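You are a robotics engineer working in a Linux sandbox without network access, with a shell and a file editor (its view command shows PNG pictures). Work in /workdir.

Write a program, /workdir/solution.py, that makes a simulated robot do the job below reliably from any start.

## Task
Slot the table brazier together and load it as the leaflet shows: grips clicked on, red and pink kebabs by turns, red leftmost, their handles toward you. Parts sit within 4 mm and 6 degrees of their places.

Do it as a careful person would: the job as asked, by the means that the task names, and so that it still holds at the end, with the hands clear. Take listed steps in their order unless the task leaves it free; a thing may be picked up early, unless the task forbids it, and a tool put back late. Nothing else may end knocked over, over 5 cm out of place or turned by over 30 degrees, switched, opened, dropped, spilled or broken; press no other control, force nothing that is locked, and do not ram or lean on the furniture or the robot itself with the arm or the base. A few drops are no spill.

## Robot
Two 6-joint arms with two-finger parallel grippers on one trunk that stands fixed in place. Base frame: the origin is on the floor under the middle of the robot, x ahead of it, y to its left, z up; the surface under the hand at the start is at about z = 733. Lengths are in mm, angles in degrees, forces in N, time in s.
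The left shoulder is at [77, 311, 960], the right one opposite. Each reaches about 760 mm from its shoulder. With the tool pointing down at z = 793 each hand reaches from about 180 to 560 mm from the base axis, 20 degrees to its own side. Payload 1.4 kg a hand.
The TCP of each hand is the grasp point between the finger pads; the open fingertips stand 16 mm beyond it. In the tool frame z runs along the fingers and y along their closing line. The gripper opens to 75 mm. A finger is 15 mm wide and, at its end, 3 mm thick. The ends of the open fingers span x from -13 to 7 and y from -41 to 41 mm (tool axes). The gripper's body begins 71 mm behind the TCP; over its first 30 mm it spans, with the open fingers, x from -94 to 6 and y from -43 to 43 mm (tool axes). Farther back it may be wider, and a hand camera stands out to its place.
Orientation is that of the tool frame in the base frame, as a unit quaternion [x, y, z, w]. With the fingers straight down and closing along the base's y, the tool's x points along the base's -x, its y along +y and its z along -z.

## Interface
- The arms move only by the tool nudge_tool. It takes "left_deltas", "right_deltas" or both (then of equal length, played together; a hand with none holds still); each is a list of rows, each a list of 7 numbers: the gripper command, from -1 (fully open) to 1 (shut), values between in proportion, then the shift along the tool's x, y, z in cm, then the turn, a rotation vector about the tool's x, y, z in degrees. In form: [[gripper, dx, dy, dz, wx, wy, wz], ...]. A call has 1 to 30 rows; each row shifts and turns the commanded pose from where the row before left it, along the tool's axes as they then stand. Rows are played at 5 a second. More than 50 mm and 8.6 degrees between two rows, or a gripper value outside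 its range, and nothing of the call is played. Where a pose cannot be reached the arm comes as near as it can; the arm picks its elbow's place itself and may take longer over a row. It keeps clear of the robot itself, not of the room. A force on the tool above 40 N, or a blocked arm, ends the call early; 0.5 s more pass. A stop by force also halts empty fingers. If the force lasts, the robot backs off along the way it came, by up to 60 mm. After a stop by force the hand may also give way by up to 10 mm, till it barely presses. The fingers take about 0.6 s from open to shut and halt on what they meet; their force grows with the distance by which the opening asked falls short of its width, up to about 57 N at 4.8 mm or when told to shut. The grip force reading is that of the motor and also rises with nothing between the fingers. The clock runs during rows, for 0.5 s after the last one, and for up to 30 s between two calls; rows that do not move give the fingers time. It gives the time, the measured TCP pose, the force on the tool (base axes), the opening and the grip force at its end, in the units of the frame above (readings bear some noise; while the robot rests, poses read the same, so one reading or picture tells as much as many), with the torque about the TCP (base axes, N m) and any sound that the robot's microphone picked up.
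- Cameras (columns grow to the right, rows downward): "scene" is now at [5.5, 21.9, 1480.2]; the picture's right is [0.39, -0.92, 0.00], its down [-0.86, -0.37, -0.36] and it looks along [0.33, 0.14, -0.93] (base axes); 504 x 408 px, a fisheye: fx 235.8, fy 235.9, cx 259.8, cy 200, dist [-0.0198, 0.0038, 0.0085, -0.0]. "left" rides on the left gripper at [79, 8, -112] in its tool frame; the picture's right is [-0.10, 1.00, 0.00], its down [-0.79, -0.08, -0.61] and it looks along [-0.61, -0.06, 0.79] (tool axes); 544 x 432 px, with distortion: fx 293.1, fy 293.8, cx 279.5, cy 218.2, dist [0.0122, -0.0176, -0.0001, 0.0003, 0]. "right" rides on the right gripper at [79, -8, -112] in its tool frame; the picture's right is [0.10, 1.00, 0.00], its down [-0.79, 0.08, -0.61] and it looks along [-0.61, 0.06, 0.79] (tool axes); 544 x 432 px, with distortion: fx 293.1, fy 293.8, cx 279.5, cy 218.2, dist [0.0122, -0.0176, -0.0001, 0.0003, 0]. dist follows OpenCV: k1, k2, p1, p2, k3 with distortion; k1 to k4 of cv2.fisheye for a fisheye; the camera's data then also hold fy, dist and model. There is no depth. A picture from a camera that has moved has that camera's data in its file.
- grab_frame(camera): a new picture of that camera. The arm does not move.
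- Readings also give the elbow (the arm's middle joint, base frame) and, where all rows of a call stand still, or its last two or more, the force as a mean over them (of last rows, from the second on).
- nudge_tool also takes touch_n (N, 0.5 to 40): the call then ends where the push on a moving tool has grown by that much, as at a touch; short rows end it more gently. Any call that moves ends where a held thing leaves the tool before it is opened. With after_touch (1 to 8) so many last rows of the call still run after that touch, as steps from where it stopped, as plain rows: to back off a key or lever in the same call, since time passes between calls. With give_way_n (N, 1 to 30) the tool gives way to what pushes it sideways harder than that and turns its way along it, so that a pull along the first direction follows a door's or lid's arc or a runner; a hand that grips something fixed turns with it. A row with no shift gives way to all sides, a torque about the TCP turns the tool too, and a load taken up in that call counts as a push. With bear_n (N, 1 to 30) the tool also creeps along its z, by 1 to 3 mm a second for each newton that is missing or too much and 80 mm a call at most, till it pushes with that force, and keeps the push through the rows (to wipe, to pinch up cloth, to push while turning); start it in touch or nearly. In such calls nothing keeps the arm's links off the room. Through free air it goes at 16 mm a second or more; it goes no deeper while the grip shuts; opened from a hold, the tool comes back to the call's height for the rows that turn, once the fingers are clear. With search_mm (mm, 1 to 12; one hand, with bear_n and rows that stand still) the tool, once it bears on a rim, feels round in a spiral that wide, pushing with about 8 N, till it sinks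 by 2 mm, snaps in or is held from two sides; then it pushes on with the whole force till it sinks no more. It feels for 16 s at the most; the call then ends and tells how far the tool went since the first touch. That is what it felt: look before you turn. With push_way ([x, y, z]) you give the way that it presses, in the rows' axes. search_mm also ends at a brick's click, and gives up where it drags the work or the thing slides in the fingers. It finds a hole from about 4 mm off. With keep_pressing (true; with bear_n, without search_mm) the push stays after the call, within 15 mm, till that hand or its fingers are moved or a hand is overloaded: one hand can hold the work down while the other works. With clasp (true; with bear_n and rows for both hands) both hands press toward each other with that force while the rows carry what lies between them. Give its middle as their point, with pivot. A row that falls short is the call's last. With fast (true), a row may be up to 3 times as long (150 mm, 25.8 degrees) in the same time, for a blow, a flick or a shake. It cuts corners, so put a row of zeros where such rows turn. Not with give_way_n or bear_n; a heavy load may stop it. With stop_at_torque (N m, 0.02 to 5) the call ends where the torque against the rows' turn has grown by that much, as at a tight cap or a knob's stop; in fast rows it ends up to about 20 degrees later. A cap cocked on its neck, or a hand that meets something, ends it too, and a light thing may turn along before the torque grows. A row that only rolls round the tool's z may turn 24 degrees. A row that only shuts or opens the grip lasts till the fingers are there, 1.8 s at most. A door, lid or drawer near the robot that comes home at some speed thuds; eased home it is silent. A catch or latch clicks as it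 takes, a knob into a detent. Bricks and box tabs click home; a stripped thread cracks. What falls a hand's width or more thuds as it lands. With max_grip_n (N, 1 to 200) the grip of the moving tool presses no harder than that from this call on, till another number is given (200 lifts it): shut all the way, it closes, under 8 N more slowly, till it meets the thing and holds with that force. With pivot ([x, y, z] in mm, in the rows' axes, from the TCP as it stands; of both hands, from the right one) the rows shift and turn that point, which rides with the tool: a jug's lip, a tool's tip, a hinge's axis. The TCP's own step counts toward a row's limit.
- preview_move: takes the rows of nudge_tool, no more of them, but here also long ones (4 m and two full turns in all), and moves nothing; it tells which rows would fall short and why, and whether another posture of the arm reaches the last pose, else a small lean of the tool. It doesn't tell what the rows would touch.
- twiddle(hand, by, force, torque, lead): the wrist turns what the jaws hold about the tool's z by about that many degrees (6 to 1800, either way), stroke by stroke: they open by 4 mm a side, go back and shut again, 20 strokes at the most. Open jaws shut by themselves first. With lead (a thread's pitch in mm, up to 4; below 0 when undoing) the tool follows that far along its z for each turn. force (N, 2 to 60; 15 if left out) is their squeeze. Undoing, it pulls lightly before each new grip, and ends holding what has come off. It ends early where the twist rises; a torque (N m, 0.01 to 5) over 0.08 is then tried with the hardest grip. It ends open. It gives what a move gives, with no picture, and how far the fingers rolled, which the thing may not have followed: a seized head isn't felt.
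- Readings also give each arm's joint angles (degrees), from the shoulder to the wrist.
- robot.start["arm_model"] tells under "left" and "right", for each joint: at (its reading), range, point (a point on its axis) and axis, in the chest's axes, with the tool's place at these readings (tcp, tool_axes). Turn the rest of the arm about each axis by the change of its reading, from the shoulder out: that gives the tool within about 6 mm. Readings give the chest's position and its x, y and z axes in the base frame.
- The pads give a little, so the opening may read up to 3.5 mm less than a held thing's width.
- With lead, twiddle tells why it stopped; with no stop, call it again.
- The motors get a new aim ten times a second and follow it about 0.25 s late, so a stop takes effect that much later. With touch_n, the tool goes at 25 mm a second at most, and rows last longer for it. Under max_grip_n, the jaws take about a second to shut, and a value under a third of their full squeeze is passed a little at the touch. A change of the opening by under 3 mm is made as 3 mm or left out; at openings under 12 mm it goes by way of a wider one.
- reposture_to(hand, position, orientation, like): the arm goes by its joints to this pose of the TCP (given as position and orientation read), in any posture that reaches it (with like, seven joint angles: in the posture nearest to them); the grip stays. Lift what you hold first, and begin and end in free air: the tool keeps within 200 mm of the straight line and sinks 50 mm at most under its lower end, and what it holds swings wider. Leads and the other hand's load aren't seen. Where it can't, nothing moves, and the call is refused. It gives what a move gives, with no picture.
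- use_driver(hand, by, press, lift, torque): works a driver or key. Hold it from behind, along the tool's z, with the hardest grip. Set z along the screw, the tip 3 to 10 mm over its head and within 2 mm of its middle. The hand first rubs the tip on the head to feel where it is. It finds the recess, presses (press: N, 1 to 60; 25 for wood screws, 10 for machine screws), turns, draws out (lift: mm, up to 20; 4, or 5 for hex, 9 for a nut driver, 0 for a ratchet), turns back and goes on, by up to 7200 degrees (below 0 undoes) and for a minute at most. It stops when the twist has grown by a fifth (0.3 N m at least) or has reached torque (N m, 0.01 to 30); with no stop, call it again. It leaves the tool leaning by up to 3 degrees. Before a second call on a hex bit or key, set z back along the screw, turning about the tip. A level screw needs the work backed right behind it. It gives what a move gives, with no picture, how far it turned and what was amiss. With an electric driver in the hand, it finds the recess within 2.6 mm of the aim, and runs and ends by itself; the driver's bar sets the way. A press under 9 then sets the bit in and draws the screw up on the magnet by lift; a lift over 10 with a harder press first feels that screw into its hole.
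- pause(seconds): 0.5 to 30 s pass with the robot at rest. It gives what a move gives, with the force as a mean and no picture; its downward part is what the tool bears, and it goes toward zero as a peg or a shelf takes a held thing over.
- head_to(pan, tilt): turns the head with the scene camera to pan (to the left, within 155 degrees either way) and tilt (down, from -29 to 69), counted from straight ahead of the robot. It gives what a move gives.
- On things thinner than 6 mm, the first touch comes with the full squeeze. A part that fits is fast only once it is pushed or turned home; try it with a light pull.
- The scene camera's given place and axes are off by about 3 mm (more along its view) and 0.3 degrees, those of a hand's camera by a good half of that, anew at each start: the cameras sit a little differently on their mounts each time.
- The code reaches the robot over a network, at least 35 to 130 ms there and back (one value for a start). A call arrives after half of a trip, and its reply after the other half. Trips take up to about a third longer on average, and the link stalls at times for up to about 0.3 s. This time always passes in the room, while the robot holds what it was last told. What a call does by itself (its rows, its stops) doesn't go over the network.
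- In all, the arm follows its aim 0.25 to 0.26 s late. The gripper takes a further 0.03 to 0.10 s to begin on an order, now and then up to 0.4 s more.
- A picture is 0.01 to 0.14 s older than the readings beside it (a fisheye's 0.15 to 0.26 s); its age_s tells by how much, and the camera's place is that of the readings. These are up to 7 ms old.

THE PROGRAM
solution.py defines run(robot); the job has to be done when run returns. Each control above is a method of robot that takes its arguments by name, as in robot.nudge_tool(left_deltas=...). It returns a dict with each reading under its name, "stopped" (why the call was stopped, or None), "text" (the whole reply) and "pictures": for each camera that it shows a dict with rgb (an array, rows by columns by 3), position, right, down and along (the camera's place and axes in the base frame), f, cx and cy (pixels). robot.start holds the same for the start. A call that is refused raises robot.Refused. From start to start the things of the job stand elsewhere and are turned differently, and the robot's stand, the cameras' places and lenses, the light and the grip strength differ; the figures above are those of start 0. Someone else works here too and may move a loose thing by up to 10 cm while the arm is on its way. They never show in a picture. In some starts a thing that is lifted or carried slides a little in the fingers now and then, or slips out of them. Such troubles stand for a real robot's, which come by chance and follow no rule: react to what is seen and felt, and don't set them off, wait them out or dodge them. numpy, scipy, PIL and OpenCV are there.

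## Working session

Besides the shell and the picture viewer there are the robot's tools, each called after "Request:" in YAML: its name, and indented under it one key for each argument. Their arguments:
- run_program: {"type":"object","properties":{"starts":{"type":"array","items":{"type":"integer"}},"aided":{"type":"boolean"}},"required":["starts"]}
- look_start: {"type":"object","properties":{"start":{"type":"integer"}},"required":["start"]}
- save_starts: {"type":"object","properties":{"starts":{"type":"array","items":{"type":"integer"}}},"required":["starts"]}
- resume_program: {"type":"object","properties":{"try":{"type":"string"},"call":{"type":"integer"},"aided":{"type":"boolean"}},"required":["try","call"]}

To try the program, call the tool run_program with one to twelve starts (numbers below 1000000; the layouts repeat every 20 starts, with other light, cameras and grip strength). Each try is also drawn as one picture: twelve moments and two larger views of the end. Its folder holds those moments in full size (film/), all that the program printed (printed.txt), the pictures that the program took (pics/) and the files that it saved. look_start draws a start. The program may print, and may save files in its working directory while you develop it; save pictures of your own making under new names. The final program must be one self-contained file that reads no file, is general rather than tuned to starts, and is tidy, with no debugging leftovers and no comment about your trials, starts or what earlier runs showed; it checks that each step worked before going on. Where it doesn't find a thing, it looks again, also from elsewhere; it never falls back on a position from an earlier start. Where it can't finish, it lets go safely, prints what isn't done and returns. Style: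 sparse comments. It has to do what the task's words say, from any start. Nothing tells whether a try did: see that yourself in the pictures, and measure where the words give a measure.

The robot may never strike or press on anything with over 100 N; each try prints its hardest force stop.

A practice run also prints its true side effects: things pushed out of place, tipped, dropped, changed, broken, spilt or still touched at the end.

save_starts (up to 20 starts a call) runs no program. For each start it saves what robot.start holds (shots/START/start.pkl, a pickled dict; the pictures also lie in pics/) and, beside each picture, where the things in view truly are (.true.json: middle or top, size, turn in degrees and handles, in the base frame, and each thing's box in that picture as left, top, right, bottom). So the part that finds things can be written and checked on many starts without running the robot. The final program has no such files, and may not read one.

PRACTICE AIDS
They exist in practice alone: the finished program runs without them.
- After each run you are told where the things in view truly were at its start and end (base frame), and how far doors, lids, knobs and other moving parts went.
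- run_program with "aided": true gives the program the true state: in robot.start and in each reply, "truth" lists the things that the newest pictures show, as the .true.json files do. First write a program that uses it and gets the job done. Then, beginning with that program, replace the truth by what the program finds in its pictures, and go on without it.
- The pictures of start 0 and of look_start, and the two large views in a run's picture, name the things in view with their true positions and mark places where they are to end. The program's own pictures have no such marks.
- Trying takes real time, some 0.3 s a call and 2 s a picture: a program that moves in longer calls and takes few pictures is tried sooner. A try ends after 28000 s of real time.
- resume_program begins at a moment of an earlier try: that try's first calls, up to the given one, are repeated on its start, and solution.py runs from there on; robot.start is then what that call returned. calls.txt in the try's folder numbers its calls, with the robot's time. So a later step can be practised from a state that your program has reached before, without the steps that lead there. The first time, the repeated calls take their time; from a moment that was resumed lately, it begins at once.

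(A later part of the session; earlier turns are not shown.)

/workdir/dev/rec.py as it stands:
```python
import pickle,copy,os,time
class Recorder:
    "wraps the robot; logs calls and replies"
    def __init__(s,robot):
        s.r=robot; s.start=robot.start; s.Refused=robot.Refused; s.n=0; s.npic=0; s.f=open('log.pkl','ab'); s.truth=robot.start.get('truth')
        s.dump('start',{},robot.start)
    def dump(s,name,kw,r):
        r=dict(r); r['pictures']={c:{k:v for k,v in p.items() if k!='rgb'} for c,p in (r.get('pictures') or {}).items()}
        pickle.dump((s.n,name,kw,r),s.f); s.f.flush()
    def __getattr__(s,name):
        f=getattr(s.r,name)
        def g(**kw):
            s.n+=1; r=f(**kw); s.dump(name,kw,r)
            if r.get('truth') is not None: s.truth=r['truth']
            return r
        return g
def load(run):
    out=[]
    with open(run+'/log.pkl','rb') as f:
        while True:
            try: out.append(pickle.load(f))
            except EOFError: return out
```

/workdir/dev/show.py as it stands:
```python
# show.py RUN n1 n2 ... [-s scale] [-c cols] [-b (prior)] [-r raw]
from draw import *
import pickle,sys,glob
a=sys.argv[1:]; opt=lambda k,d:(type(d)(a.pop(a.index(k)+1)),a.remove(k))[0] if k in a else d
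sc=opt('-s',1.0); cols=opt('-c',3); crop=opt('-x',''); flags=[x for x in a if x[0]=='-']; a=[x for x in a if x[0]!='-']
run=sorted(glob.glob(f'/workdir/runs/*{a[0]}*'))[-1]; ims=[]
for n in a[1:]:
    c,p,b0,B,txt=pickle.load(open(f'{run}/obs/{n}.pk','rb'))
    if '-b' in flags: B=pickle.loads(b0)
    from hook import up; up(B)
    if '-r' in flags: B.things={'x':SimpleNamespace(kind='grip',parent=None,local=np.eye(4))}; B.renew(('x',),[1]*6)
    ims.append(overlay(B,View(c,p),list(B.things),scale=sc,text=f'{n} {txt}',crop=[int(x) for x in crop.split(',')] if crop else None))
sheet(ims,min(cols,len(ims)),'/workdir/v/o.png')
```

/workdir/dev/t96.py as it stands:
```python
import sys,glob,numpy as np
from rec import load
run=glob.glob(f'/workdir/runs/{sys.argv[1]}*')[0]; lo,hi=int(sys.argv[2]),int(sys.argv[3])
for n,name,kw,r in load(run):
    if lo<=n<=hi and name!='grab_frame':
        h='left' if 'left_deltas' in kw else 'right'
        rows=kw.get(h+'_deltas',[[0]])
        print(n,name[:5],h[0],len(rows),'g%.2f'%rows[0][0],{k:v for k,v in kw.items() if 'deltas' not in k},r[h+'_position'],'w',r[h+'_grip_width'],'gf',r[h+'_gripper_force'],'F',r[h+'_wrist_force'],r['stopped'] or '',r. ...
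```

View /workdir/runs/084_start420/film.png

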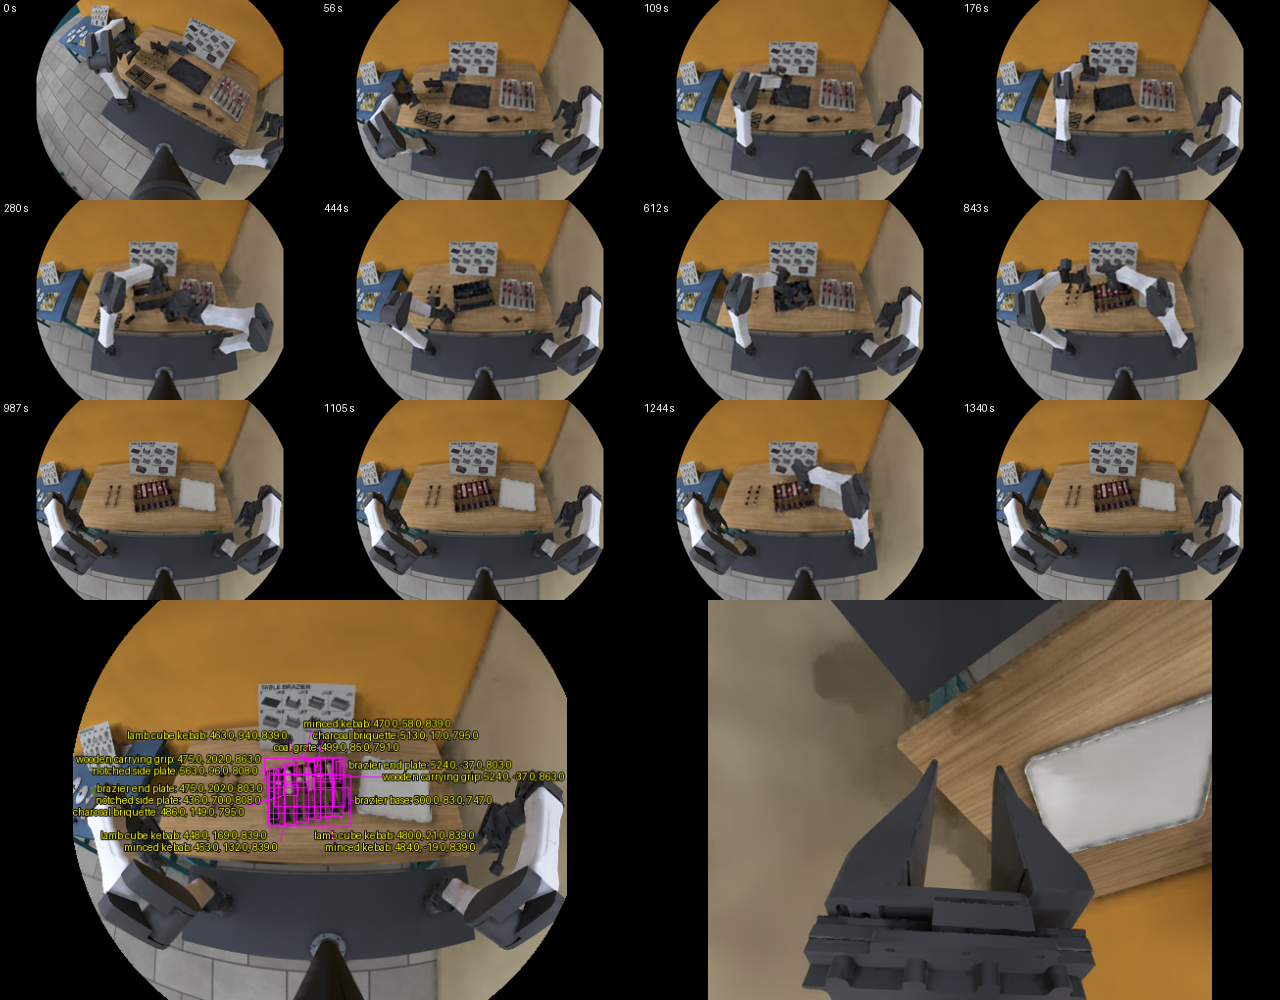

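```bash
cd /workdir/dev; python3 t96.py 084_start420 489 506; cat t97.py | head -50; cat ../src/f_motion.py
```

```text
489 nudge l 22 g-1.00 {} [138.6, 416.8, 1003.3] w 74.9 gf 0.0 F [1.3, 2.5, 1.8]  
490 nudge r 1 g0.15 {'max_grip_n': 200} [465.4, 67.2, 897.9] w 32.4 gf 0.2 F [-5.1, -4.5, -1.0]  
491 nudge r 13 g0.15 {} [513.6, -248.8, 799.9] w 32.4 gf 0.0 F [2.2, 0.5, -1.1]  
493 nudge r 2 g0.15 {} [516.4, -247.9, 797.2] w 32.4 gf 0.1 F [-4.5, -1.3, 2.4]  
494 nudge r 3 g0.15 {} [515.4, -247.7, 775.8] w 32.4 gf 0.1 F [0.7, 0.5, 3.2]  
495 nudge r 3 g0.15 {} [525.2, -249.2, 766.1] w 32.4 gf 0.1 F [-3.5, 1.5, 2.8]  
496 nudge r 1 g1.00 {'max_grip_n': np.float64(4.0)} [526.5, -248.0, 766.8] w 24.2 gf 2.2 F [-1.0, -0.9, 2.7]  
497 nudge r 7 g1.00 {} [526.5, -246.9, 805.6] w 14.8 gf 0.2 F [-3.0, -1.1, 0.4]  
498 nudge r 3 g1.00 {} [528.1, -246.3, 807.2] w 0.0 gf 11.2 F [3.0, -0.1, -0.4] stopped in row 1 (right hand): the held thing left the tool; the commanded pose is now the measured one 
499 nudge r 1 g0.57 {'max_grip_n': 200} [528.2, -246.6, 807.2] w 16.0 gf 0.1 F [1.7, -1.6, -0.5]  
500 nudge r 8 g0.57 {} [528.9, -246.5, 856.3] w 16.0 gf 0.1 F [0.4, -0.3, -2.7]  
501 nudge r 14 g0.57 {} [164.3, -395.9, 1003.9] w 16.0 gf 0.1 F [1.1, -2.2, 2.5]  
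502 head_ r 1 g0.00 {'pan': 0, 'tilt': 58} [164.4, -395.8, 1003.8] w 16.0 gf 0.2 F [1.2, -1.6, 1.5]  
504 nudge l 1 g0.89 {'max_grip_n': 200} [138.8, 416.4, 1003.1] w 3.5 gf 0.0 F [0.4, 0.5, 1.2]  
505 nudge r 1 g0.89 {'max_grip_n': 200} [164.5, -395.4, 1004.0] w 3.9 gf 0.0 F [0.9, -3.0, 2.0]  
506 nudge r 23 g0.89 {} [477.8, -241.0, 1022.1] w 3.9 gf 0.1 F [-4.8, -2.6, -2.3]  
import sys,glob,numpy as np,os
from rec import load
for run in sorted(glob.glob('/workdir/runs/0[5-9]*')):
    if not os.path.exists(run+'/log.pkl'): continue
    try: L=load(run)
    except Exception as e: print(run,e); continue
    cur=None; out=[]
    for n,name,kw,r in L:
        if name!='nudge_tool': continue
        h='left' if 'left_deltas' in kw else 'right'; g=kw[h+'_deltas'][0][0]
        if kw.get('max_grip_n')==4 and g>0.99: cur=(n,h,[])
        elif cur and h==cur[1] and g<0.99:
            a=np.array(cur[2]); out.append(f"{cur[0]}{h[0]} w{a[0,0]:.1f}>{a[:,0].min():.1f} f{a[0,1]:.1f}/{np.median(a[:,1]):.1f}/{a[:,1].max():.1f}"); cur=None
        if cur: cur[2].append((r[cur[1]+'_grip_width'],r[cur[1]+'_gripper_force']))
    if out: print(os.path.basename(run),' | '.join(out))
from e_search import *  # DEV


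# ---------------------------------------------------------------- motion

class Setback(Exception):
    """A step did not work out; the job looks again and retries."""


class Lost(Setback):
    """A thing is not where it was believed to be."""

    def __init__(self, name):
        super().__init__(f"lost sight of {name}")
        self.name = name


PARKED = dict(left=np.linspace((56, -25, 28, 80, 0, 0), (41, 20, -12, 75, 0, 0), 6),
              right=np.linspace((-42, -25, 28, 80, 0, 0), (-27, 20, -12, 75, 0, 0), 6))
JOINT_FRICTION = np.array([0.03, 0.24, 0.08, 0.22, 0.24, 0.26])
JOINT_GIVE = np.array([0.17, 0.17, 0.17, 4.0, 4.0, 4.0])


def inside(shape, points, reach=60.0):
    """Distance of points from a shape, both in its frame; exact only below `reach`."""
    flat = points.reshape(-1, 3).astype(np.float32)
    out = np.full(len(flat), reach, np.float32)
    near = np.flatnonzero(((flat > shape.corners.min(0) - reach) & (flat < shape.corners.max(0) + reach)).all(1))
    if len(near):
        planes, ends, flat = shape.planes.astype(np.float32), np.cumsum(shape.counts), flat[near].T
        heights = [(planes[a:b, :3] @ flat + planes[a:b, 3:]).max(0) for a, b in zip(ends - shape.counts, ends)]
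        out[near] = np.minimum(np.min(heights, 0), reach)
    return out.reshape(points.shape[:-1])


def distance_to(belief, names, points, reach=60.0):
    flat = points.reshape(-1, 3).astype(np.float32)
    low, high, out = flat.min(0), flat.max(0), np.full(len(flat), reach, np.float32)
    for name in names:
        T, s = belief.pose(name), belief.shape(name)
        middle = carry(T, [s.middle])[0]
        if norm(middle - np.clip(middle, low, high)) < s.radius + reach:
            T = inv(T).astype(np.float32)
            out = np.minimum(out, inside(s, flat @ T[:3, :3].T + T[:3, 3], reach))
    return out.reshape(points.shape[:-1])


def body_room(points):
    """Distance of points from the robot's trunk, deck and shoulders, less the margin that the arms keep."""
    x, y, z = np.moveaxis(points, -1, 0)
    deck = np.max([x - DECK[0] - 15, np.abs(y) - DECK[1] - 12, z - DECK[2] + 8], 0)
    return np.min([np.hypot(x + 10, y) - 90, deck, np.maximum(np.hypot(x - 75, np.abs(y) - 300) - 54, z - 1000)], 0)


def clearance(belief, hand, tools, opening=None, ignore=(), loads=None, reach=40.0, sink=0.0):
    """Least distance of the hand, its arm and what it holds from everything else, for each tool pose."""
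    if loads is None:
        loads = {name: belief.relative(name, hand)[0] for name in belief.held(hand)}
    shape = hand_shape(hand, round(belief.opening[hand] if opening is None else opening))
    skin = np.vstack([shape.skin] + [carry(T, belief.shape(name).skin) for name, T in loads.items()])
    points = carry(tools, skin)
    names = [n for n in list(belief.things) + [OTHER[hand]] if n not in ignore and n not in loads]
    sparse, own, (right, left) = points[..., ::5, :], arm_spheres(hand, tools), belief.fence
    as_read = carry(forward(hand, belief.solve(hand, tools)[0]), np.vstack([shape.corners, skin[::7]]))
    gaps = [distance_to(belief, names, points, reach), points[..., 2] - belief.floor + sink * (skin[:, 2] > -20),
            body_room(as_read), body_room(own[..., 6:, :]) - ARM_RADII[6:] + 10,
            sparse[..., 1] - right, left - sparse[..., 1], own[..., 1] - ARM_RADII - right,
            distance_to(belief, names, own, reach + 55) - ARM_RADII, own[..., 2] - ARM_RADII - TABLE,
            norm(sparse[..., None, :] - own[..., None, :2, :]).min(-1) - 35]
    if reach < 20:
        theirs = np.vstack([carry(belief.pose(name), belief.shape(name).skin) for name in names])
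        theirs = theirs[norm(theirs[:, None] - tools[..., :3, 3].reshape(-1, 3)[::7]).min(1) < 200]
        gaps += [inside(shape, carry(inv(tools), theirs), reach)] * (len(theirs) > 0)
    if OTHER[hand] not in ignore:
        other = arm_spheres(OTHER[hand], belief.pose(OTHER[hand]))
        gaps += [(norm(sparse[..., None, :] - other) - ARM_RADII).min(-1),
                 (norm(own[..., None, :] - other) - ARM_RADII - ARM_RADII[:, None]).min(-1)]
    return np.min([g.min(-1) for g in gaps], 0)


def effort(hand, a, b):
    """Roughly the seconds that a move between two sets of joint angles takes."""
    A, B = forward(hand, a), forward(hand, b)
    return np.maximum(norm(A[..., :3, 3] - B[..., :3, 3]) / 200, norm(a - b) / 45)


def plan_path(belief, hand, goal, margin=22.0):
    """Motor angles from here to the goal by a lazy roadmap search, or None."""
    start = belief.joints[hand]
    ends = belief.true_tool(hand, np.array([start, goal]))
    room = clearance(belief, hand, ends)

    def free(joints):
        tools = belief.true_tool(hand, joints)
        away = norm(tools[:, None, :3, 3] - ends[:, :3, 3])
        needed = np.minimum(margin, (room - 2.5 + 0.12 * away).min(1))
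        return clearance(belief, hand, tools, reach=margin + 5) >= needed

    def joined(a, b):
        path = np.linspace(a, b, int(effort(hand, a, b) * 12) + 3)[1:-1]
        return free(path[::3]).all() and free(path).all()

    if joined(start, goal):
        return [goal]
    rng = np.random.default_rng(1)
    for count in (60, 250):
        share = np.r_[np.zeros(4), np.ones(4), np.clip(rng.uniform(-0.2, 1.2, count), 0, 1)]
        offsets = np.c_[rng.normal(-20, 50, count), rng.normal(0, 50, count), rng.uniform(0, 220, count)]
        offsets = np.vstack([np.outer([30, 60, 100, 150] * 2, UP), offsets])
        tilts = np.vstack([np.zeros((8, 6)), np.c_[np.zeros((count, 3)), rng.normal(0, count / 15 + 8, (count, 3))]])
        tools = shift(*offsets.T) @ belief.true_tool(hand, start + share[:, None] * (goal - start)) @ from_vector(tilts)
        nodes, spare = belief.solve(hand, tools)
        nodes = nodes[spare > 2]
        nodes = np.vstack([start, goal, nodes[free(nodes)] if len(nodes) else nodes])
        cost = effort(hand, nodes[:, None], nodes[None]) + 0.3
        cost[0, 1] = cost[1, 0] = np.inf
        checked = set()
        while len(checked) < 150:
            length, before = dijkstra(np.where(np.isfinite(cost), cost, 0), indices=1, return_predecessors=True)
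            if not np.isfinite(length[0]):
                break
            route = [0]
            while route[-1] != 1:
                route.append(before[route[-1]])
            for i, j in zip(route, route[1:]):
                if (i, j) not in checked:
                    checked.add((i, j))
                    if not joined(nodes[i], nodes[j]):
                        cost[i, j] = cost[j, i] = np.inf
                        break
            else:
                return list(nodes[route[1:]])
    return None


class Rig:
    """The robot's arms and cameras, tied to the belief."""

    def __init__(self, robot):
        self.robot, self.belief, self.heard = robot, Belief(), ""
        self.tool, self.lens, self.aim, self.command, self.drag, self.trim, self.asked = ({} for _ in range(7))
        self.take(robot.start)
        for camera, picture in robot.start["pictures"].items():
            self.mount(camera, picture)
        for hand in HANDS:
            self.aim[hand] = self.command[hand] = self.belief.joints[hand]
            self.drag[hand], self.trim[hand], self.asked[hand] = np.zeros(6), np.zeros(6), 75.0

    def take(self, reply):
        self.reply = reply
        self.heard += str(reply.get("heard") or "")
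        for hand in HANDS:
            T = shift(*reply[hand + "_position"])
            T[:3, :3] = Rotation.from_quat(reply[hand + "_orientation"]).as_matrix()
            self.tool[hand] = T
            self.belief.read(hand, T, reply[hand + "_grip_width"])
        return reply

    def mount(self, camera, picture):
        C = frame(picture["right"], picture["down"], picture["along"], picture["position"])
        C[:3, :3] = Rotation.from_matrix(C[:3, :3]).as_matrix()
        if camera in HANDS:
            C = inv(self.tool[camera]) @ C
            if norm(C[:3, 3] - CAMERA_PLACE[camera]) < 4:
                C[:3, 3] = CAMERA_PLACE[camera]
        self.belief.mounts[camera], self.lens[camera] = C, View(camera, picture)

    def picture(self, camera):
        picture = self.robot.grab_frame(camera=camera)["pictures"][camera]
        if camera not in HANDS:
            self.mount(camera, picture)
        return View(camera, picture)

    def play(self, hand, commands, **options):
        """Sends the steps between commanded motor angles as rows. Returns why the move was stopped, or None."""
        far, angle = gap(forward(hand, commands[:-1]), forward(hand, commands[1:]))
        counts = np.maximum(far / 47, angle / 8).astype(int) + 1
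        pieces = [np.linspace(a, b, n, False) for a, b, n in zip(commands, commands[1:], counts)]
        poses = forward(hand, np.vstack(pieces + [commands[-1]]))
        steps = to_vector(inv(poses[:-1]) @ poses[1:]) * (0.1, 0.1, 0.1, 1, 1, 1)
        rows = np.c_[np.full(len(steps), 1 - self.asked[hand] / 37.5), steps].tolist()
        for k in range(0, len(rows), 30):
            try:
                reply = self.take(self.robot.nudge_tool(**{hand + "_deltas": rows[k:k + 30]}, **options))
                stopped = reply["stopped"] or "out of reach" * ("out of reach" in reply["text"])
            except self.robot.Refused:
                stopped = "refused"
            if stopped:
                self.take_over(hand)
                return stopped
        return None

    def take_over(self, hand):
        """Goes on from where the robot itself has left the hand."""
        self.aim[hand], self.trim[hand] = self.belief.joints[hand], np.zeros(6)
        self.command[hand] = self.aim[hand] + self.lead(hand, self.aim[hand]) + self.drag[hand]

    def lead(self, hand, joints):
        """What the command needs beyond the motor angles to bear the load."""
        return self.trim[hand] - JOINT_GIVE * self.belief.torques(hand, joints, links=False)

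    def follow(self, hand, path, speed=220.0, contact=False, **options):
        """Moves through motor angles, leading each joint by its friction. In contact the lag is kept."""
        knots = [self.aim[hand]] + list(path)
        dense = np.vstack([np.linspace(a, b, 30)[k > 0:] for k, (a, b) in enumerate(zip(knots, knots[1:]))])
        tools = forward(hand, dense)
        far, angle = gap(tools[:-1], tools[1:])
        rows = np.r_[0, np.cumsum(np.maximum(far / (speed / 5), angle / min(7.0, speed / 15)) + 1e-6)]
        steps = np.ones(int(rows[-1]) + 1)
        if len(steps) > 2:
            steps = np.r_[0.5, steps, 0.4]
        marks = np.r_[0, np.cumsum(steps), steps.sum()] * rows[-1] / steps.sum()
        joints = np.column_stack([np.interp(marks, rows, column) for column in dense.T])
        drags = [self.drag[hand]]
        for step in np.diff(joints, axis=0):
            drags.append(np.clip(drags[-1] + 4 * step, -JOINT_FRICTION, JOINT_FRICTION))
        commands = joints + drags + self.lead(hand, joints)
        commands[0] = self.command[hand]
        commands[1:] = np.clip(commands[1:], *LIMITS)
        self.aim[hand], self.drag[hand], self.command[hand] = joints[-1], drags[-1], commands[-1]
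        stopped = self.play(hand, commands, **options)
        if not contact and not stopped:
            miss = 0.75 * (self.aim[hand] - self.belief.joints[hand])
            self.aim[hand] = self.aim[hand] - miss
            if self.belief.held(hand):
                self.trim[hand] = self.trim[hand] + miss
            else:
                self.command[hand] = self.command[hand] - miss
        return stopped

    def relax(self, hand):
        """Ends all pushing and bearing, so that the hand stays put when it lets go."""
        self.aim[hand], self.trim[hand], self.drag[hand] = self.belief.joints[hand], np.zeros(6), np.zeros(6)
        self.play(hand, np.linspace(self.command[hand], self.aim[hand], 4))
        self.command[hand] = self.aim[hand]

    def lag(self, hand):
        """How far the tool stands from where it was sent."""
        return self.tool[hand][:3, 3] - forward(hand, self.aim[hand])[:3, 3]

    def settle(self, hand, T, within=1.2, tries=3):
        """Takes out what the soft joints leave between the tool and T."""
        for _ in range(tries):
            A = self.belief.pose(hand)
            if max(norm((A - T)[:3, 3] * (1, 1, 0.5)), 2 * gap(A, T)[1]) < within:
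                break
            if self.follow(hand, [self.belief.solve(hand, T)[0]], 60):
                raise Setback("the hand met something")

    def travel(self, hand, goal, margin=22.0):
        """Free move around everything, to motor angles."""
        if norm(goal - self.belief.joints[hand]) < 0.3:
            return
        path = plan_path(self.belief, hand, goal, margin)
        if path is None:
            raise Setback("no way there")
        if self.follow(hand, path, 150 if self.belief.held(hand) else 220):
            raise Setback("the move was stopped")
        if gap(self.tool[hand], forward(hand, goal))[0] > 20:
            raise Setback("the arm fell short")

    def go(self, hand, T, margin=22.0):
        goal, spare = self.belief.solve(hand, T)
        if spare < 0:
            raise Setback("out of reach")
        self.travel(hand, goal, margin)

    def parking(self, hand):
        """Motor angles out of the way; farther from the shoulder if what the hand holds needs the room."""
        room = clearance(self.belief, hand, self.belief.true_tool(hand, PARKED[hand]), ignore=[OTHER[hand]])
        return PARKED[hand][np.argmax(np.minimum(room, 30)) if self.belief.held(hand) else 0]

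    def park(self, hand):
        """Takes the hand out of the way. The other one goes first if it hems this one in."""
        goal = self.parking(hand)
        if norm(goal - self.belief.joints[hand]) > 4:
            if plan_path(self.belief, hand, goal) is None:
                self.travel(OTHER[hand], self.parking(OTHER[hand]))
            self.travel(hand, goal)

    def glide(self, hand, T, speed=80.0, within=None, **options):
        """Straight move. Returns why it was stopped, or None."""
        A = self.belief.true_tool(hand, self.aim[hand])
        step = to_vector(inv(A) @ T)
        shares = np.linspace(0, 1, int(norm(step[:3]) / 15 + norm(step[3:]) / 6) + 2)[1:]
        path, spare = self.belief.solve(hand, A @ from_vector(shares[:, None] * step))
        if spare.min() < -1.5:
            raise Setback("out of reach")
        stopped = self.follow(hand, path, speed, **options)
        if within and not stopped:
            self.settle(hand, T, within)
        return stopped

    def jaws(self, hand, opening, force=200):
        self.asked[hand] = float(np.clip(opening, 0, 75))
        self.play(hand, np.zeros((2, 6)), max_grip_n=force)
        return self.belief.opening[hand]
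```

```bash
cd /workdir/dev; python3 t96.py 084_start420 516 760 | grep -E "g1.00" | cut -c1-130 | head -50; python3 t97.py | tail -34 | cut -c1-220; python3 show.py 084_start420 492 518 524 546 -s 1 -c 2 -r
```

```text
522 nudge r 1 g1.00 {'max_grip_n': np.float64(4.0)} [524.9, -242.2, 763.8] w 17.2 gf 3.5 F [-0.8, -0.8, 2.6]  
523 nudge r 8 g1.00 {} [525.3, -241.9, 805.9] w 17.2 gf 3.3 F [-1.6, -0.3, -3.1]  
525 nudge r 15 g1.00 {} [474.4, -5.4, 907.6] w 17.2 gf 4.0 F [-5.5, -7.0, -2.6]  
527 nudge r 2 g1.00 {} [470.8, -5.8, 908.8] w 17.2 gf 3.8 F [5.7, 6.3, -0.3]  
529 nudge r 6 g1.00 {} [470.3, -7.8, 877.6] w 17.2 gf 3.8 F [0.8, 0.9, 0.3]  
532 nudge r 2 g1.00 {} [471.0, -8.5, 877.0] w 17.2 gf 4.2 F [4.6, 6.5, -1.4]  
533 nudge r 2 g1.00 {} [471.9, -7.5, 875.8] w 17.2 gf 3.6 F [-2.3, -3.5, -0.7]  
534 nudge r 6 g1.00 {} [470.4, -8.2, 857.8] w 17.2 gf 2.9 F [-3.0, -1.6, 0.1]  
535 nudge r 3 g1.00 {} [469.8, -7.7, 858.3] w 17.2 gf 3.0 F [-4.5, -5.0, -1.5]  
550 nudge r 1 g1.00 {'max_grip_n': np.float64(4.0)} [467.9, -13.0, 853.2] w 16.8 gf 3.9 F [0.6, 1.1, 0.9]  
563 nudge l 1 g1.00 {'max_grip_n': np.float64(4.0)} [470.3, -26.3, 854.3] w 17.6 gf 2.4 F [-3.6, 3.6, 0.0]  
564 nudge l 7 g1.00 {} [472.1, -26.9, 895.0] w 17.6 gf 3.2 F [4.0, -4.0, -1.4]  
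566 nudge l 3 g1.00 {} [473.3, -23.6, 913.5] w 17.6 gf 3.0 F [5.8, -3.9, -1.2]  
569 nudge l 6 g1.00 {} [470.8, -25.1, 882.9] w 17.6 gf 2.9 F [-4.8, 3.9, -1.9]  
572 nudge l 2 g1.00 {} [473.1, -26.3, 880.3] w 17.6 gf 2.6 F [-6.8, 5.3, -0.7]  
573 nudge l 2 g1.00 {} [473.5, -27.4, 880.5] w 17.6 gf 3.0 F [-5.6, 5.2, -2.1]  
574 nudge l 6 g1.00 {} [472.7, -26.9, 863.1] w 17.6 gf 3.1 F [0.6, 0.4, 1.2]  
575 nudge l 3 g1.00 {} [472.4, -26.9, 863.2] w 17.6 gf 3.2 F [1.9, -1.3, 0.7]  
590 nudge r 1 g1.00 {'max_grip_n': np.float64(4.0)} [472.6, -11.4, 854.3] w 16.4 gf 10.9 F [-5.0, -4.8, 1.5]  
603 nudge l 1 g1.00 {'max_grip_n': np.float64(4.0)} [472.2, -28.0, 854.9] w 16.8 gf 10.4 F [-7.6, 6.3, -0.6]  
617 nudge l 1 g1.00 {'max_grip_n': np.float64(4.0)} [470.7, -29.6, 855.1] w 16.8 gf 4.2 F [-3.9, 3.7, 0.7]  
631 nudge r 1 g1.00 {'max_grip_n': np.float64(4.0)} [473.3, -13.1, 853.6] w 17.2 gf 3.0 F [0.5, 0.0, 0.9]  
632 nudge r 8 g1.00 {} [472.6, -13.6, 892.5] w 17.2 gf 2.8 F [0.8, 0.0, -3.6]  
634 nudge r 7 g1.00 {} [470.2, -11.0, 904.6] w 17.2 gf 3.1 F [-2.5, -2.8, -2.0]  
637 nudge r 6 g1.00 {} [470.2, -11.2, 873.7] w 17.2 gf 2.7 F [-0.2, -0.5, 0.6]  
640 nudge r 3 g1.00 {} [469.5, -11.9, 875.2] w 17.2 gf 3.1 F [3.7, 3.8, -2.3]  
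641 nudge r 6 g1.00 {} [468.1, -11.0, 857.0] w 17.2 gf 3.1 F [0.3, -0.1, 1.6]  
642 nudge r 3 g1.00 {} [468.6, -11.7, 856.0] w 17.2 gf 3.0 F [-2.5, -2.6, -1.8]  
658 nudge l 1 g1.00 {'max_grip_n': np.float64(4.0)} [472.1, -27.7, 857.1] w 16.8 gf 3.6 F [1.9, -1.2, 1.3]  
671 nudge r 1 g1.00 {'max_grip_n': np.float64(4.0)} [470.1, -13.9, 854.1] w 17.2 gf 3.4 F [-4.1, -3.7, 0.8]  
672 nudge r 8 g1.00 {} [469.7, -14.1, 894.0] w 17.2 gf 3.0 F [0.9, -0.3, -3.8]  
674 nudge r 6 g1.00 {} [469.9, -10.6, 905.6] w 17.2 gf 3.6 F [-2.9, -4.5, -1.3]  
676 nudge r 2 g1.00 {} [469.4, -10.6, 904.6] w 17.2 gf 3.7 F [4.1, 4.8, -1.2]  
678 nudge r 6 g1.00 {} [469.6, -11.3, 875.7] w 17.2 gf 3.3 F [-0.5, 0.1, 0.9]  
681 nudge r 3 g1.00 {} [468.8, -12.6, 874.4] w 17.2 gf 3.3 F [4.6, 4.7, -2.0]  
682 nudge r 2 g1.00 {} [469.2, -11.6, 873.2] w 17.2 gf 3.3 F [-1.6, -4.6, -0.7]  
683 nudge r 2 g1.00 {} [470.3, -10.9, 876.2] w 17.2 gf 3.5 F [0.6, 1.2, -3.5]  
684 nudge r 6 g1.00 {} [469.1, -12.2, 857.6] w 17.2 gf 3.5 F [0.7, 0.8, 1.1]  
685 nudge r 3 g1.00 {} [469.1, -11.9, 856.9] w 17.2 gf 3.2 F [-0.8, -1.0, -1.9]  
700 nudge r 1 g1.00 {'max_grip_n': np.float64(4.0)} [471.6, -10.8, 854.1] w 17.2 gf 4.0 F [1.7, 1.7, 0.1]  
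701 nudge r 7 g1.00 {} [469.5, -10.3, 894.1] w 17.2 gf 3.5 F [0.7, 0.0, -3.3]  
703 nudge r 3 g1.00 {} [471.9, -10.3, 903.0] w 17.2 gf 3.8 F [-4.8, -6.0, -1.6]  
705 nudge r 2 g1.00 {} [469.8, -8.6, 908.6] w 17.2 gf 3.2 F [0.6, -0.9, -2.3]  
707 nudge r 6 g1.00 {} [470.4, -7.5, 879.3] w 17.2 gf 3.5 F [0.0, -0.4, 0.1]  
710 nudge r 2 g1.00 {} [467.4, -11.9, 874.7] w 17.2 gf 3.4 F [4.3, 4.7, -2.0]  
711 nudge r 6 g1.00 {} [469.6, -11.8, 854.6] w 17.2 gf 3.6 F [2.4, 4.8, 0.6]  
712 nudge r 2 g1.00 {} [467.2, -11.4, 857.4] w 17.2 gf 3.5 F [6.4, 6.7, -2.8]  
713 nudge r 3 g1.00 {} [465.9, -11.4, 856.2] w 17.2 gf 3.3 F [0.3, -0.3, -2.5]  
728 nudge r 1 g1.00 {'max_grip_n': np.float64(4.0)} [469.6, -14.3, 852.3] w 15.6 gf 11.4 F [1.6, 1.2, 2.9]  
741 nudge r 1 g1.00 {'max_grip_n': np.float64(4.0)} [472.0, -11.1, 854.4] w 15.2 gf 21.3 F [-3.2, -3.9, -0.6]  
064_start241 566r w23.0>23.0 f4.0/4.0/4.6 | 590r w23.8>23.8 f2.4/2.6/3.0 | 613r w23.0>23.0 f3.8/3.8/4.5
068_start300 517r w23.0>23.0 f4.6/4.4/5.0 | 553r w23.0>23.0 f3.6/4.4/4.7 | 574r w23.1>23.1 f3.6/4.1/4.5
068_start302 473r w22.9>22.9 f4.5/4.3/4.7 | 497r w23.0>22.9 f3.9/4.3/4.8 | 521r w23.0>22.9 f4.0/4.0/4.5 | 553r w23.0>23.0 f4.0/4.0/4.7
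068_start311 475r w23.3>23.3 f4.7/4.9/5.1 | 498r w24.1>24.1 f3.5/3.6/3.9 | 521r w22.6>22.5 f6.4/6.8/7.3 | 550r w22.9>22.9 f6.1/5.7/6.1
068_start312 636r w23.0>23.0 f3.9/4.0/4.8 | 657r w24.0>24.0 f2.6/2.6/2.9 | 679r w23.0>23.0 f3.4/3.8/4.3
068_start316 490r w23.0>23.0 f4.1/4.2/4.6 | 511r w23.0>23.0 f4.0/4.2/5.0 | 533r w23.8>23.7 f3.0/2.9/3.7
068_start318 532r w23.2>23.2 f5.0/5.0/5.2 | 553r w24.2>24.0 f3.4/3.3/3.5 | 574r w24.2>24.2 f3.0/3.1/3.6
070_start311 544r w13.5>13.5 f4.9/4.8/5.3
072_start311 665l w14.2>14.2 f2.6/2.8/2.9 | 681l w12.3>5.7 f9.3/7.7/9.3 | 697l w6.2>6.2 f44.3/8.3/44.3 | 713l w5.3>5.3 f59.0/6.5/59.0
078_start401 532r w23.0>23.0 f3.8/4.2/4.6 | 555r w23.8>23.8 f3.1/3.0/3.4 | 577r w23.8>23.8 f3.2/3.1/3.4
078_start402 423r w22.6>22.6 f7.0/7.5/8.4 | 446r w23.7>23.7 f5.5/4.3/5.5 | 468r w21.9>17.4 f8.7/8.7/15.7
078_start405 503r w22.0>22.0 f7.4/7.5/7.7 | 527r w23.3>23.3 f4.3/4.8/5.2 | 549r w23.5>23.5 f4.4/4.5/5.2
078_start410 422r w23.9>23.9 f3.9/3.7/4.0 | 446r w24.1>21.7 f3.9/6.8/7.2 | 471r w23.8>23.8 f3.3/3.5/4.2
078_start412 587r w21.8>20.3 f5.9/7.0/7.3 | 612r w23.4>23.2 f3.7/3.6/3.9 | 635r w23.4>23.4 f3.7/3.7/3.8
078_start413 480r w23.2>23.2 f4.8/4.9/5.1 | 506r w23.6>23.4 f5.2/4.2/5.2 | 529r w24.1>24.1 f3.5/3.1/3.5
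078_start414 409r w23.8>23.8 f3.5/3.6/4.1 | 431r w22.4>22.4 f6.1/6.2/6.6 | 458r w23.6>23.6 f4.6/4.2/4.6
078_start415 561r w22.9>22.9 f4.5/4.5/5.0 | 587r w22.9>0.0 f3.7/16.1/28.0 | 611r w23.0>23.0 f3.9/3.9/4.3 | 643r w23.8>23.8 f3.0/2.9/3.2
078_start416 496r w23.8>23.8 f4.1/3.8/4.1 | 520r w23.2>23.2 f5.1/5.2/5.7 | 541r w24.1>24.1 f3.2/3.6/4.0
078_start418 490r w22.4>22.4 f7.0/6.7/7.5 | 512r w23.4>23.4 f3.8/4.2/4.7 | 533r w23.4>23.4 f4.2/4.2/4.5
078_start419 489r w22.4>22.4 f7.2/6.8/7.2 | 513r w23.8>23.8 f3.8/3.9/4.8 | 536r w22.4>22.1 f7.2/6.2/7.2
082_start402 403l w15.8>15.8 f2.6/2.9/3.1 | 446r w15.4>15.4 f7.8/7.2/7.8 | 458r w23.6>23.6 f4.6/4.6/5.4 | 485l w12.6>12.6 f3.7/6.2/6.5 | 500r w23.7>23.7 f4.6/4.5/5.0 | 526l w14.4>7.5 f2.6/2.8/19.2 | 539r w23.8>23.8 f4.7/
083_start402 381l w15.4>15.4 f7.1/7.1/7.2 | 447l w15.4>15.4 f7.1/6.9/7.2 | 464r w15.4>15.4 f8.0/8.0/8.6 | 478r w22.9>22.8 f7.6/6.6/7.6 | 505l w24.1>24.1 f3.3/3.7/3.7 | 519r w22.5>22.5 f7.4/7.7/8.4 | 546l w23.4>23.4 f5.3/
084_start420 449r w23.8>23.8 f2.6/3.1/3.4 | 474r w23.4>23.4 f2.9/3.2/3.5 | 496r w24.2>0.0 f2.2/2.2/11.2 | 522r w17.2>17.2 f3.5/3.5/4.2 | 550r w16.8>16.8 f3.9/3.9/3.9 | 563l w17.6>17.6 f2.4/3.0/3.2 | 590r w16.4>16.4 f10.9
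084_start421 555r w23.8>23.8 f3.1/3.1/3.9 | 578r w24.1>23.8 f3.1/3.0/3.6 | 603r w23.8>23.8 f3.7/3.2/3.7
084_start422 392r w22.9>22.9 f4.5/4.5/5.3 | 414r w23.8>23.8 f3.7/3.2/3.8 | 435r w23.5>23.5 f3.1/3.7/4.3
084_start423 463r w23.9>23.9 f3.6/3.0/3.9 | 488r w22.4>22.0 f6.7/5.8/6.7 | 511r w23.6>23.6 f4.0/4.0/4.4
084_start424 475r w23.0>23.0 f4.4/4.2/4.6 | 500r w23.8>23.8 f3.0/2.9/3.1 | 521r w23.0>23.0 f4.0/4.2/4.8
084_start425 491r w23.8>23.8 f3.4/3.6/3.8 | 514r w22.6>22.6 f6.8/6.5/7.1 | 535r w23.5>23.5 f3.8/4.0/4.5
084_start426 467r w22.6>22.4 f7.2/6.8/7.2 | 489r w24.4>24.4 f3.5/3.1/3.5 | 510r w23.6>23.6 f4.6/4.2/4.6
084_start427 522r w23.2>23.2 f4.5/4.8/5.3 | 545r w23.2>23.2 f4.2/4.3/5.0 | 570r w24.0>24.0 f2.7/3.2/3.5
084_start428 468r w24.2>24.2 f4.1/3.6/4.1 | 493r w22.6>22.6 f7.4/6.6/7.4 | 516r w22.6>22.2 f7.3/7.0/7.3 | 534l w25.4>0.0 f2.5/0.1/2.5 | 558r w22.6>22.6 f7.7/6.8/7.7
084_start429 650l w15.5>15.5 f7.0/6.6/7.1 | 686r w21.6>21.2 f8.2/7.7/8.2 | 713r w23.8>23.8 f4.4/4.5/4.9 | 738r w22.3>22.3 f7.5/6.3/7.5
084_start430 411r w22.4>0.0 f6.9/6.8/11.0 | 434r w24.0>24.0 f3.4/3.2/3.5 | 457r w22.8>22.4 f7.5/6.8/7.5 | 478r w22.0>22.0 f6.6/6.7/7.6
084_start431 443r w23.2>23.2 f4.8/4.8/5.1 | 474r w23.2>23.2 f5.3/4.7/5.3 | 518r w22.3>22.3 f7.9/7.7/7.9
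```

View /workdir/v/o.png

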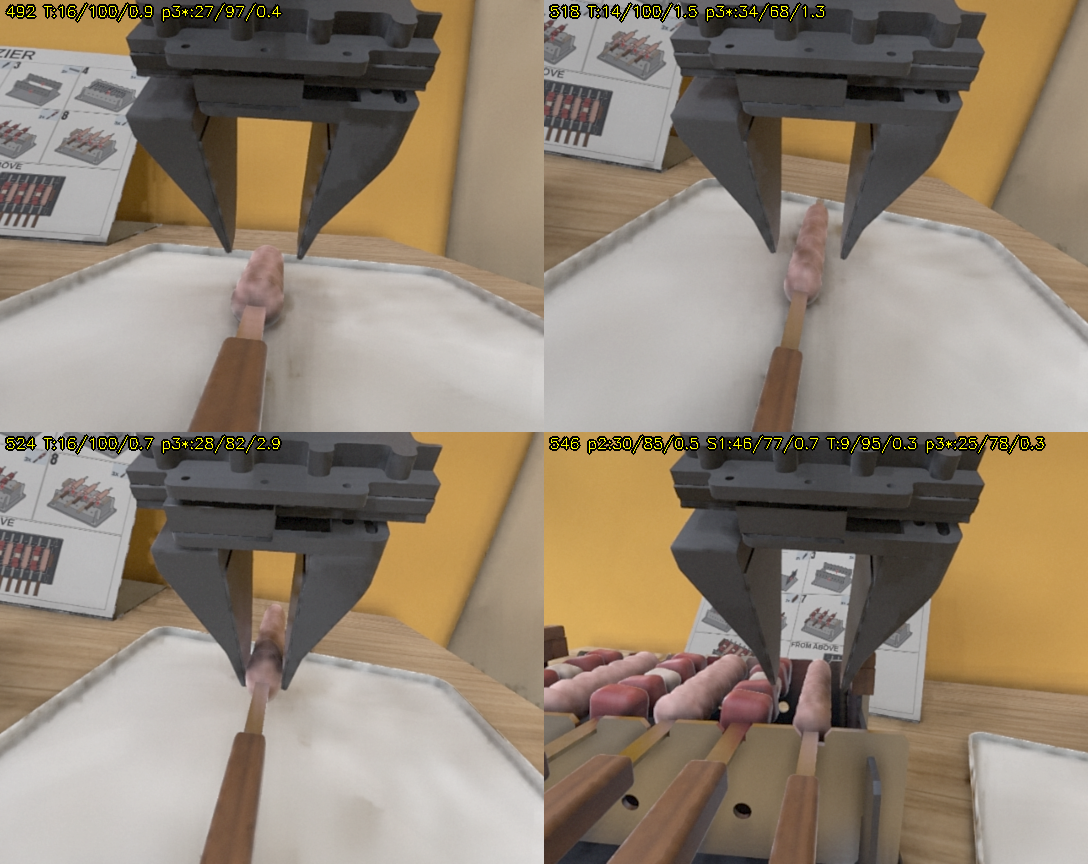

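```bash
cd /workdir; cat dev/driver.py
```

```text
import sys,os; sys.path[:0]=['/workdir/src','/workdir/dev']
import traceback
from j_job import *
from hook import *
notes(); watch(Watcher)
RESUME=None
STEPS=999
DROPS={}
TOPPLE={}
OFFSET={}
UNTIL=99
class Dev(Job):
    steps=0; doom=None; tested=set(); dice=np.random.default_rng(int(os.getcwd().split('start')[-1])+1000*int(os.getcwd().split('/')[-1][:3]))
    def step(s):
        checkpoint(s,' '.join(map(short,list(s.placed)[-1:]))+f" clock {s.reply['clock']:.0f} "+(errs(s.belief,s.robot.truth) if s.robot.truth else ''))
        Dev.steps+=1
        if Dev.steps>STEPS or len(s.placed)>=UNTIL: raise KeyboardInterrupt
        return Job.step(s)
    def seize(s,hand,name,g):
        Dev.doom=None; Job.seize(s,hand,name,g)
        if name not in Dev.tested and Dev.dice.random()<DROPS.get(KINDS[name],0):
            Dev.doom=30. if Dev.dice.random()<0.3 else Dev.dice.uniform(80,380)
        Dev.tested.add(name)
    def carry_on(s,hand,name,due):
        if KINDS[name] in TOPPLE and s.belief.things[name].parent:
            ang=TOPPLE.pop(KINDS[name]); B=s.belief; sh=B.shape(name); local=inv(B.relative(name,hand)[0])
            x,y,a=Dev.dice.uniform((230,-150,0),(560,520,360),(8000,3)).T
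            rest=shift(x,y)@turn('z',a); P=shift(z=45 if 'kebab' in name else 8)@grounded(sh,rest@turn('x',ang))
            room=floor_room(B,set(B.things)-{name},grounded(sh,rest@turn('x',90)),sh.skin)
            ok=np.argsort(-room*((B.solve(hand,P@local)[1]>5)&(B.solve(hand,shift(z=90)@P@local)[1]>5)))[:200]
            k=next(k for k in ok if clearance(B,hand,P[k]@local)>1)
            s.go(hand,shift(z=60)@P[k]@local); s.glide(hand,P[k]@local); log('    TOPPLE',to_vector(P[k]))
            s.jaws(hand,70); s.glide(hand,shift(z=80)@B.pose(hand)); s.jaws(hand,0,6); raise Setback('toppled')
        return Job.carry_on(s,hand,name,due)
    def put(s,hand,name,place):
        if 'all' in OFFSET and 'kebab' in name and (name,) not in Dev.tested:
            Dev.tested.add((name,)); OFFSET[KINDS[name]]=(Dev.dice.uniform(3,OFFSET['all'])*Dev.dice.choice((-1,1)),0,0); log('    by',OFFSET[KINDS[name]])
        if KINDS[name] not in OFFSET: return Job.put(s,hand,name,place)
        p=copy.copy(place); p.pose=place.pose@shift(*OFFSET.pop(KINDS[name])); log('    OFFSET',name)
        Job.put(s,hand,name,p); s.placed[name]=place
    def play(s,hand,commands,**o):
        B=s.belief
        if Dev.doom is not None and B.held(hand) and commands.any():
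            P=forward(hand,commands); way=np.r_[0,np.cumsum(gap(P[:-1],P[1:])[0])]
            if way[-1]>Dev.doom:
                k=int(np.searchsorted(way,Dev.doom)); Dev.doom=None
                Job.play(s,hand,commands[:k+1],**o); s.command[hand]=commands[k]; s.aim[hand]=B.joints[hand]
                log('    DROP',B.held(hand),centre(B,B.held(hand)[0]))
                s.jaws(hand,min(75,B.opening[hand]+30)); s.jaws(hand,0,6)
                return 'the held thing left the tool'
            Dev.doom-=way[-1]
        return Job.play(s,hand,commands,**o)
def run(robot):
    R=Dev(Recorder(robot))
    if RESUME: restore(R,*RESUME)
    try: R.work()
    except KeyboardInterrupt: pass
    except Exception: log(traceback.format_exc())
    checkpoint(R,'end')
    if UNTIL>50:
        try:
            import measure
            tr=R.robot.grab_frame(camera='scene')['truth']
            measure.check('MEASURED',';'.join('%s %s %s %s'%(*t['centre'],t['yaw']) for t in tr)); print('tilt',max(min(t['tilt'],abs(180-t['tilt'])) for t in tr if 'briq' not in t['name']))
        except Exception as e: print('measure failed',repr(e))
```

```bash
cd /workdir/dev; cat > t102.py <<'EOF'
# asked opening vs reading for free jaw moves
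import sys,glob,numpy as np,os
from rec import load
for run in sorted(glob.glob('/workdir/runs/084*')):
    L=load(run); last={'left':75,'right':75}; D={}
    for n,name,kw,r in L:
        if name!='nudge_tool': continue
        h='left' if 'left_deltas' in kw else 'right'; g=kw[h+'_deltas'][0][0]; ask=37.5*(1-g); w=r[h+'_grip_width']
        if 'max_grip_n' in kw and 12<ask<70 and abs(ask-last[h])>4:
            D.setdefault((h[0],'close' if ask<last[h] else 'open'),[]).append(w-ask)
        last[h]=w
    print(os.path.basename(run),' '.join(f"{k[0]}{k[1]} {np.mean(v):+.2f}±{np.std(v):.2f}[{min(v):+.1f},{max(v):+.1f}]n{len(v)}" for k,v in sorted(D.items())))
EOF
python3 t102.py
```

```text
084_start420 lclose +0.15±0.25[-0.1,+0.4]n2 lopen -0.13±0.32[-0.4,+0.5]n19 rclose +0.05±0.05[+0.0,+0.1]n2 ropen -0.02±0.27[-0.4,+0.4]n19
084_start421 lclose -0.30±0.00[-0.3,-0.3]n1 lopen -0.16±0.18[-0.4,+0.2]n7 rclose +0.27±0.15[+0.1,+0.5]n4 ropen +0.07±0.23[-0.2,+0.5]n18
084_start422 lclose +0.40±0.00[+0.4,+0.4]n1 lopen -0.04±0.28[-0.3,+0.6]n10 rclose -0.40±0.00[-0.4,-0.4]n1 ropen -0.10±0.19[-0.4,+0.3]n11
084_start423 lclose +0.40±0.00[+0.4,+0.4]n1 lopen -0.10±0.29[-0.3,+0.4]n12 rclose +0.10±0.10[+0.0,+0.2]n2 ropen +0.06±0.20[-0.1,+0.4]n10
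084_start424 lclose +0.00±0.40[-0.4,+0.4]n2 lopen -0.08±0.31[-0.4,+0.5]n13 rclose +0.05±0.05[+0.0,+0.1]n2 ropen -0.01±0.22[-0.4,+0.4]n11
084_start425 lclose +0.05±0.35[-0.3,+0.4]n2 lopen -0.12±0.34[-0.5,+0.6]n10 rclose -0.05±0.05[-0.1,-0.0]n2 ropen +0.01±0.23[-0.4,+0.5]n14
084_start426 lclose +0.40±0.00[+0.4,+0.4]n1 lopen -0.03±0.27[-0.2,+0.4]n14 rclose -0.20±0.00[-0.2,-0.2]n1 ropen +0.03±0.27[-0.2,+0.4]n7
084_start427 lclose +0.15±0.15[+0.0,+0.4]n4 lopen +0.01±0.24[-0.3,+0.5]n16 rclose +0.05±0.05[+0.0,+0.1]n2 ropen +0.10±0.16[-0.1,+0.4]n7
084_start428 lclose +0.20±0.20[+0.0,+0.4]n2 lopen -0.09±0.26[-0.3,+0.5]n12 rclose -0.40±0.00[-0.4,-0.4]n1 ropen +0.08±0.27[-0.4,+0.5]n13
084_start429 lclose +0.23±0.39[-0.3,+0.6]n3 lopen -0.00±0.26[-0.3,+0.5]n23 rclose +0.17±0.25[-0.1,+0.5]n3 ropen +0.11±0.24[-0.3,+0.5]n11
084_start430 lclose +0.40±0.00[+0.4,+0.4]n2 lopen +0.03±0.25[-0.4,+0.4]n13 rclose +0.40±0.00[+0.4,+0.4]n1 ropen -0.00±0.20[-0.4,+0.4]n8
084_start431 lclose +0.35±0.05[+0.3,+0.4]n2 lopen -0.01±0.31[-0.3,+0.5]n13 ropen -0.01±0.28[-0.4,+0.5]n11
```

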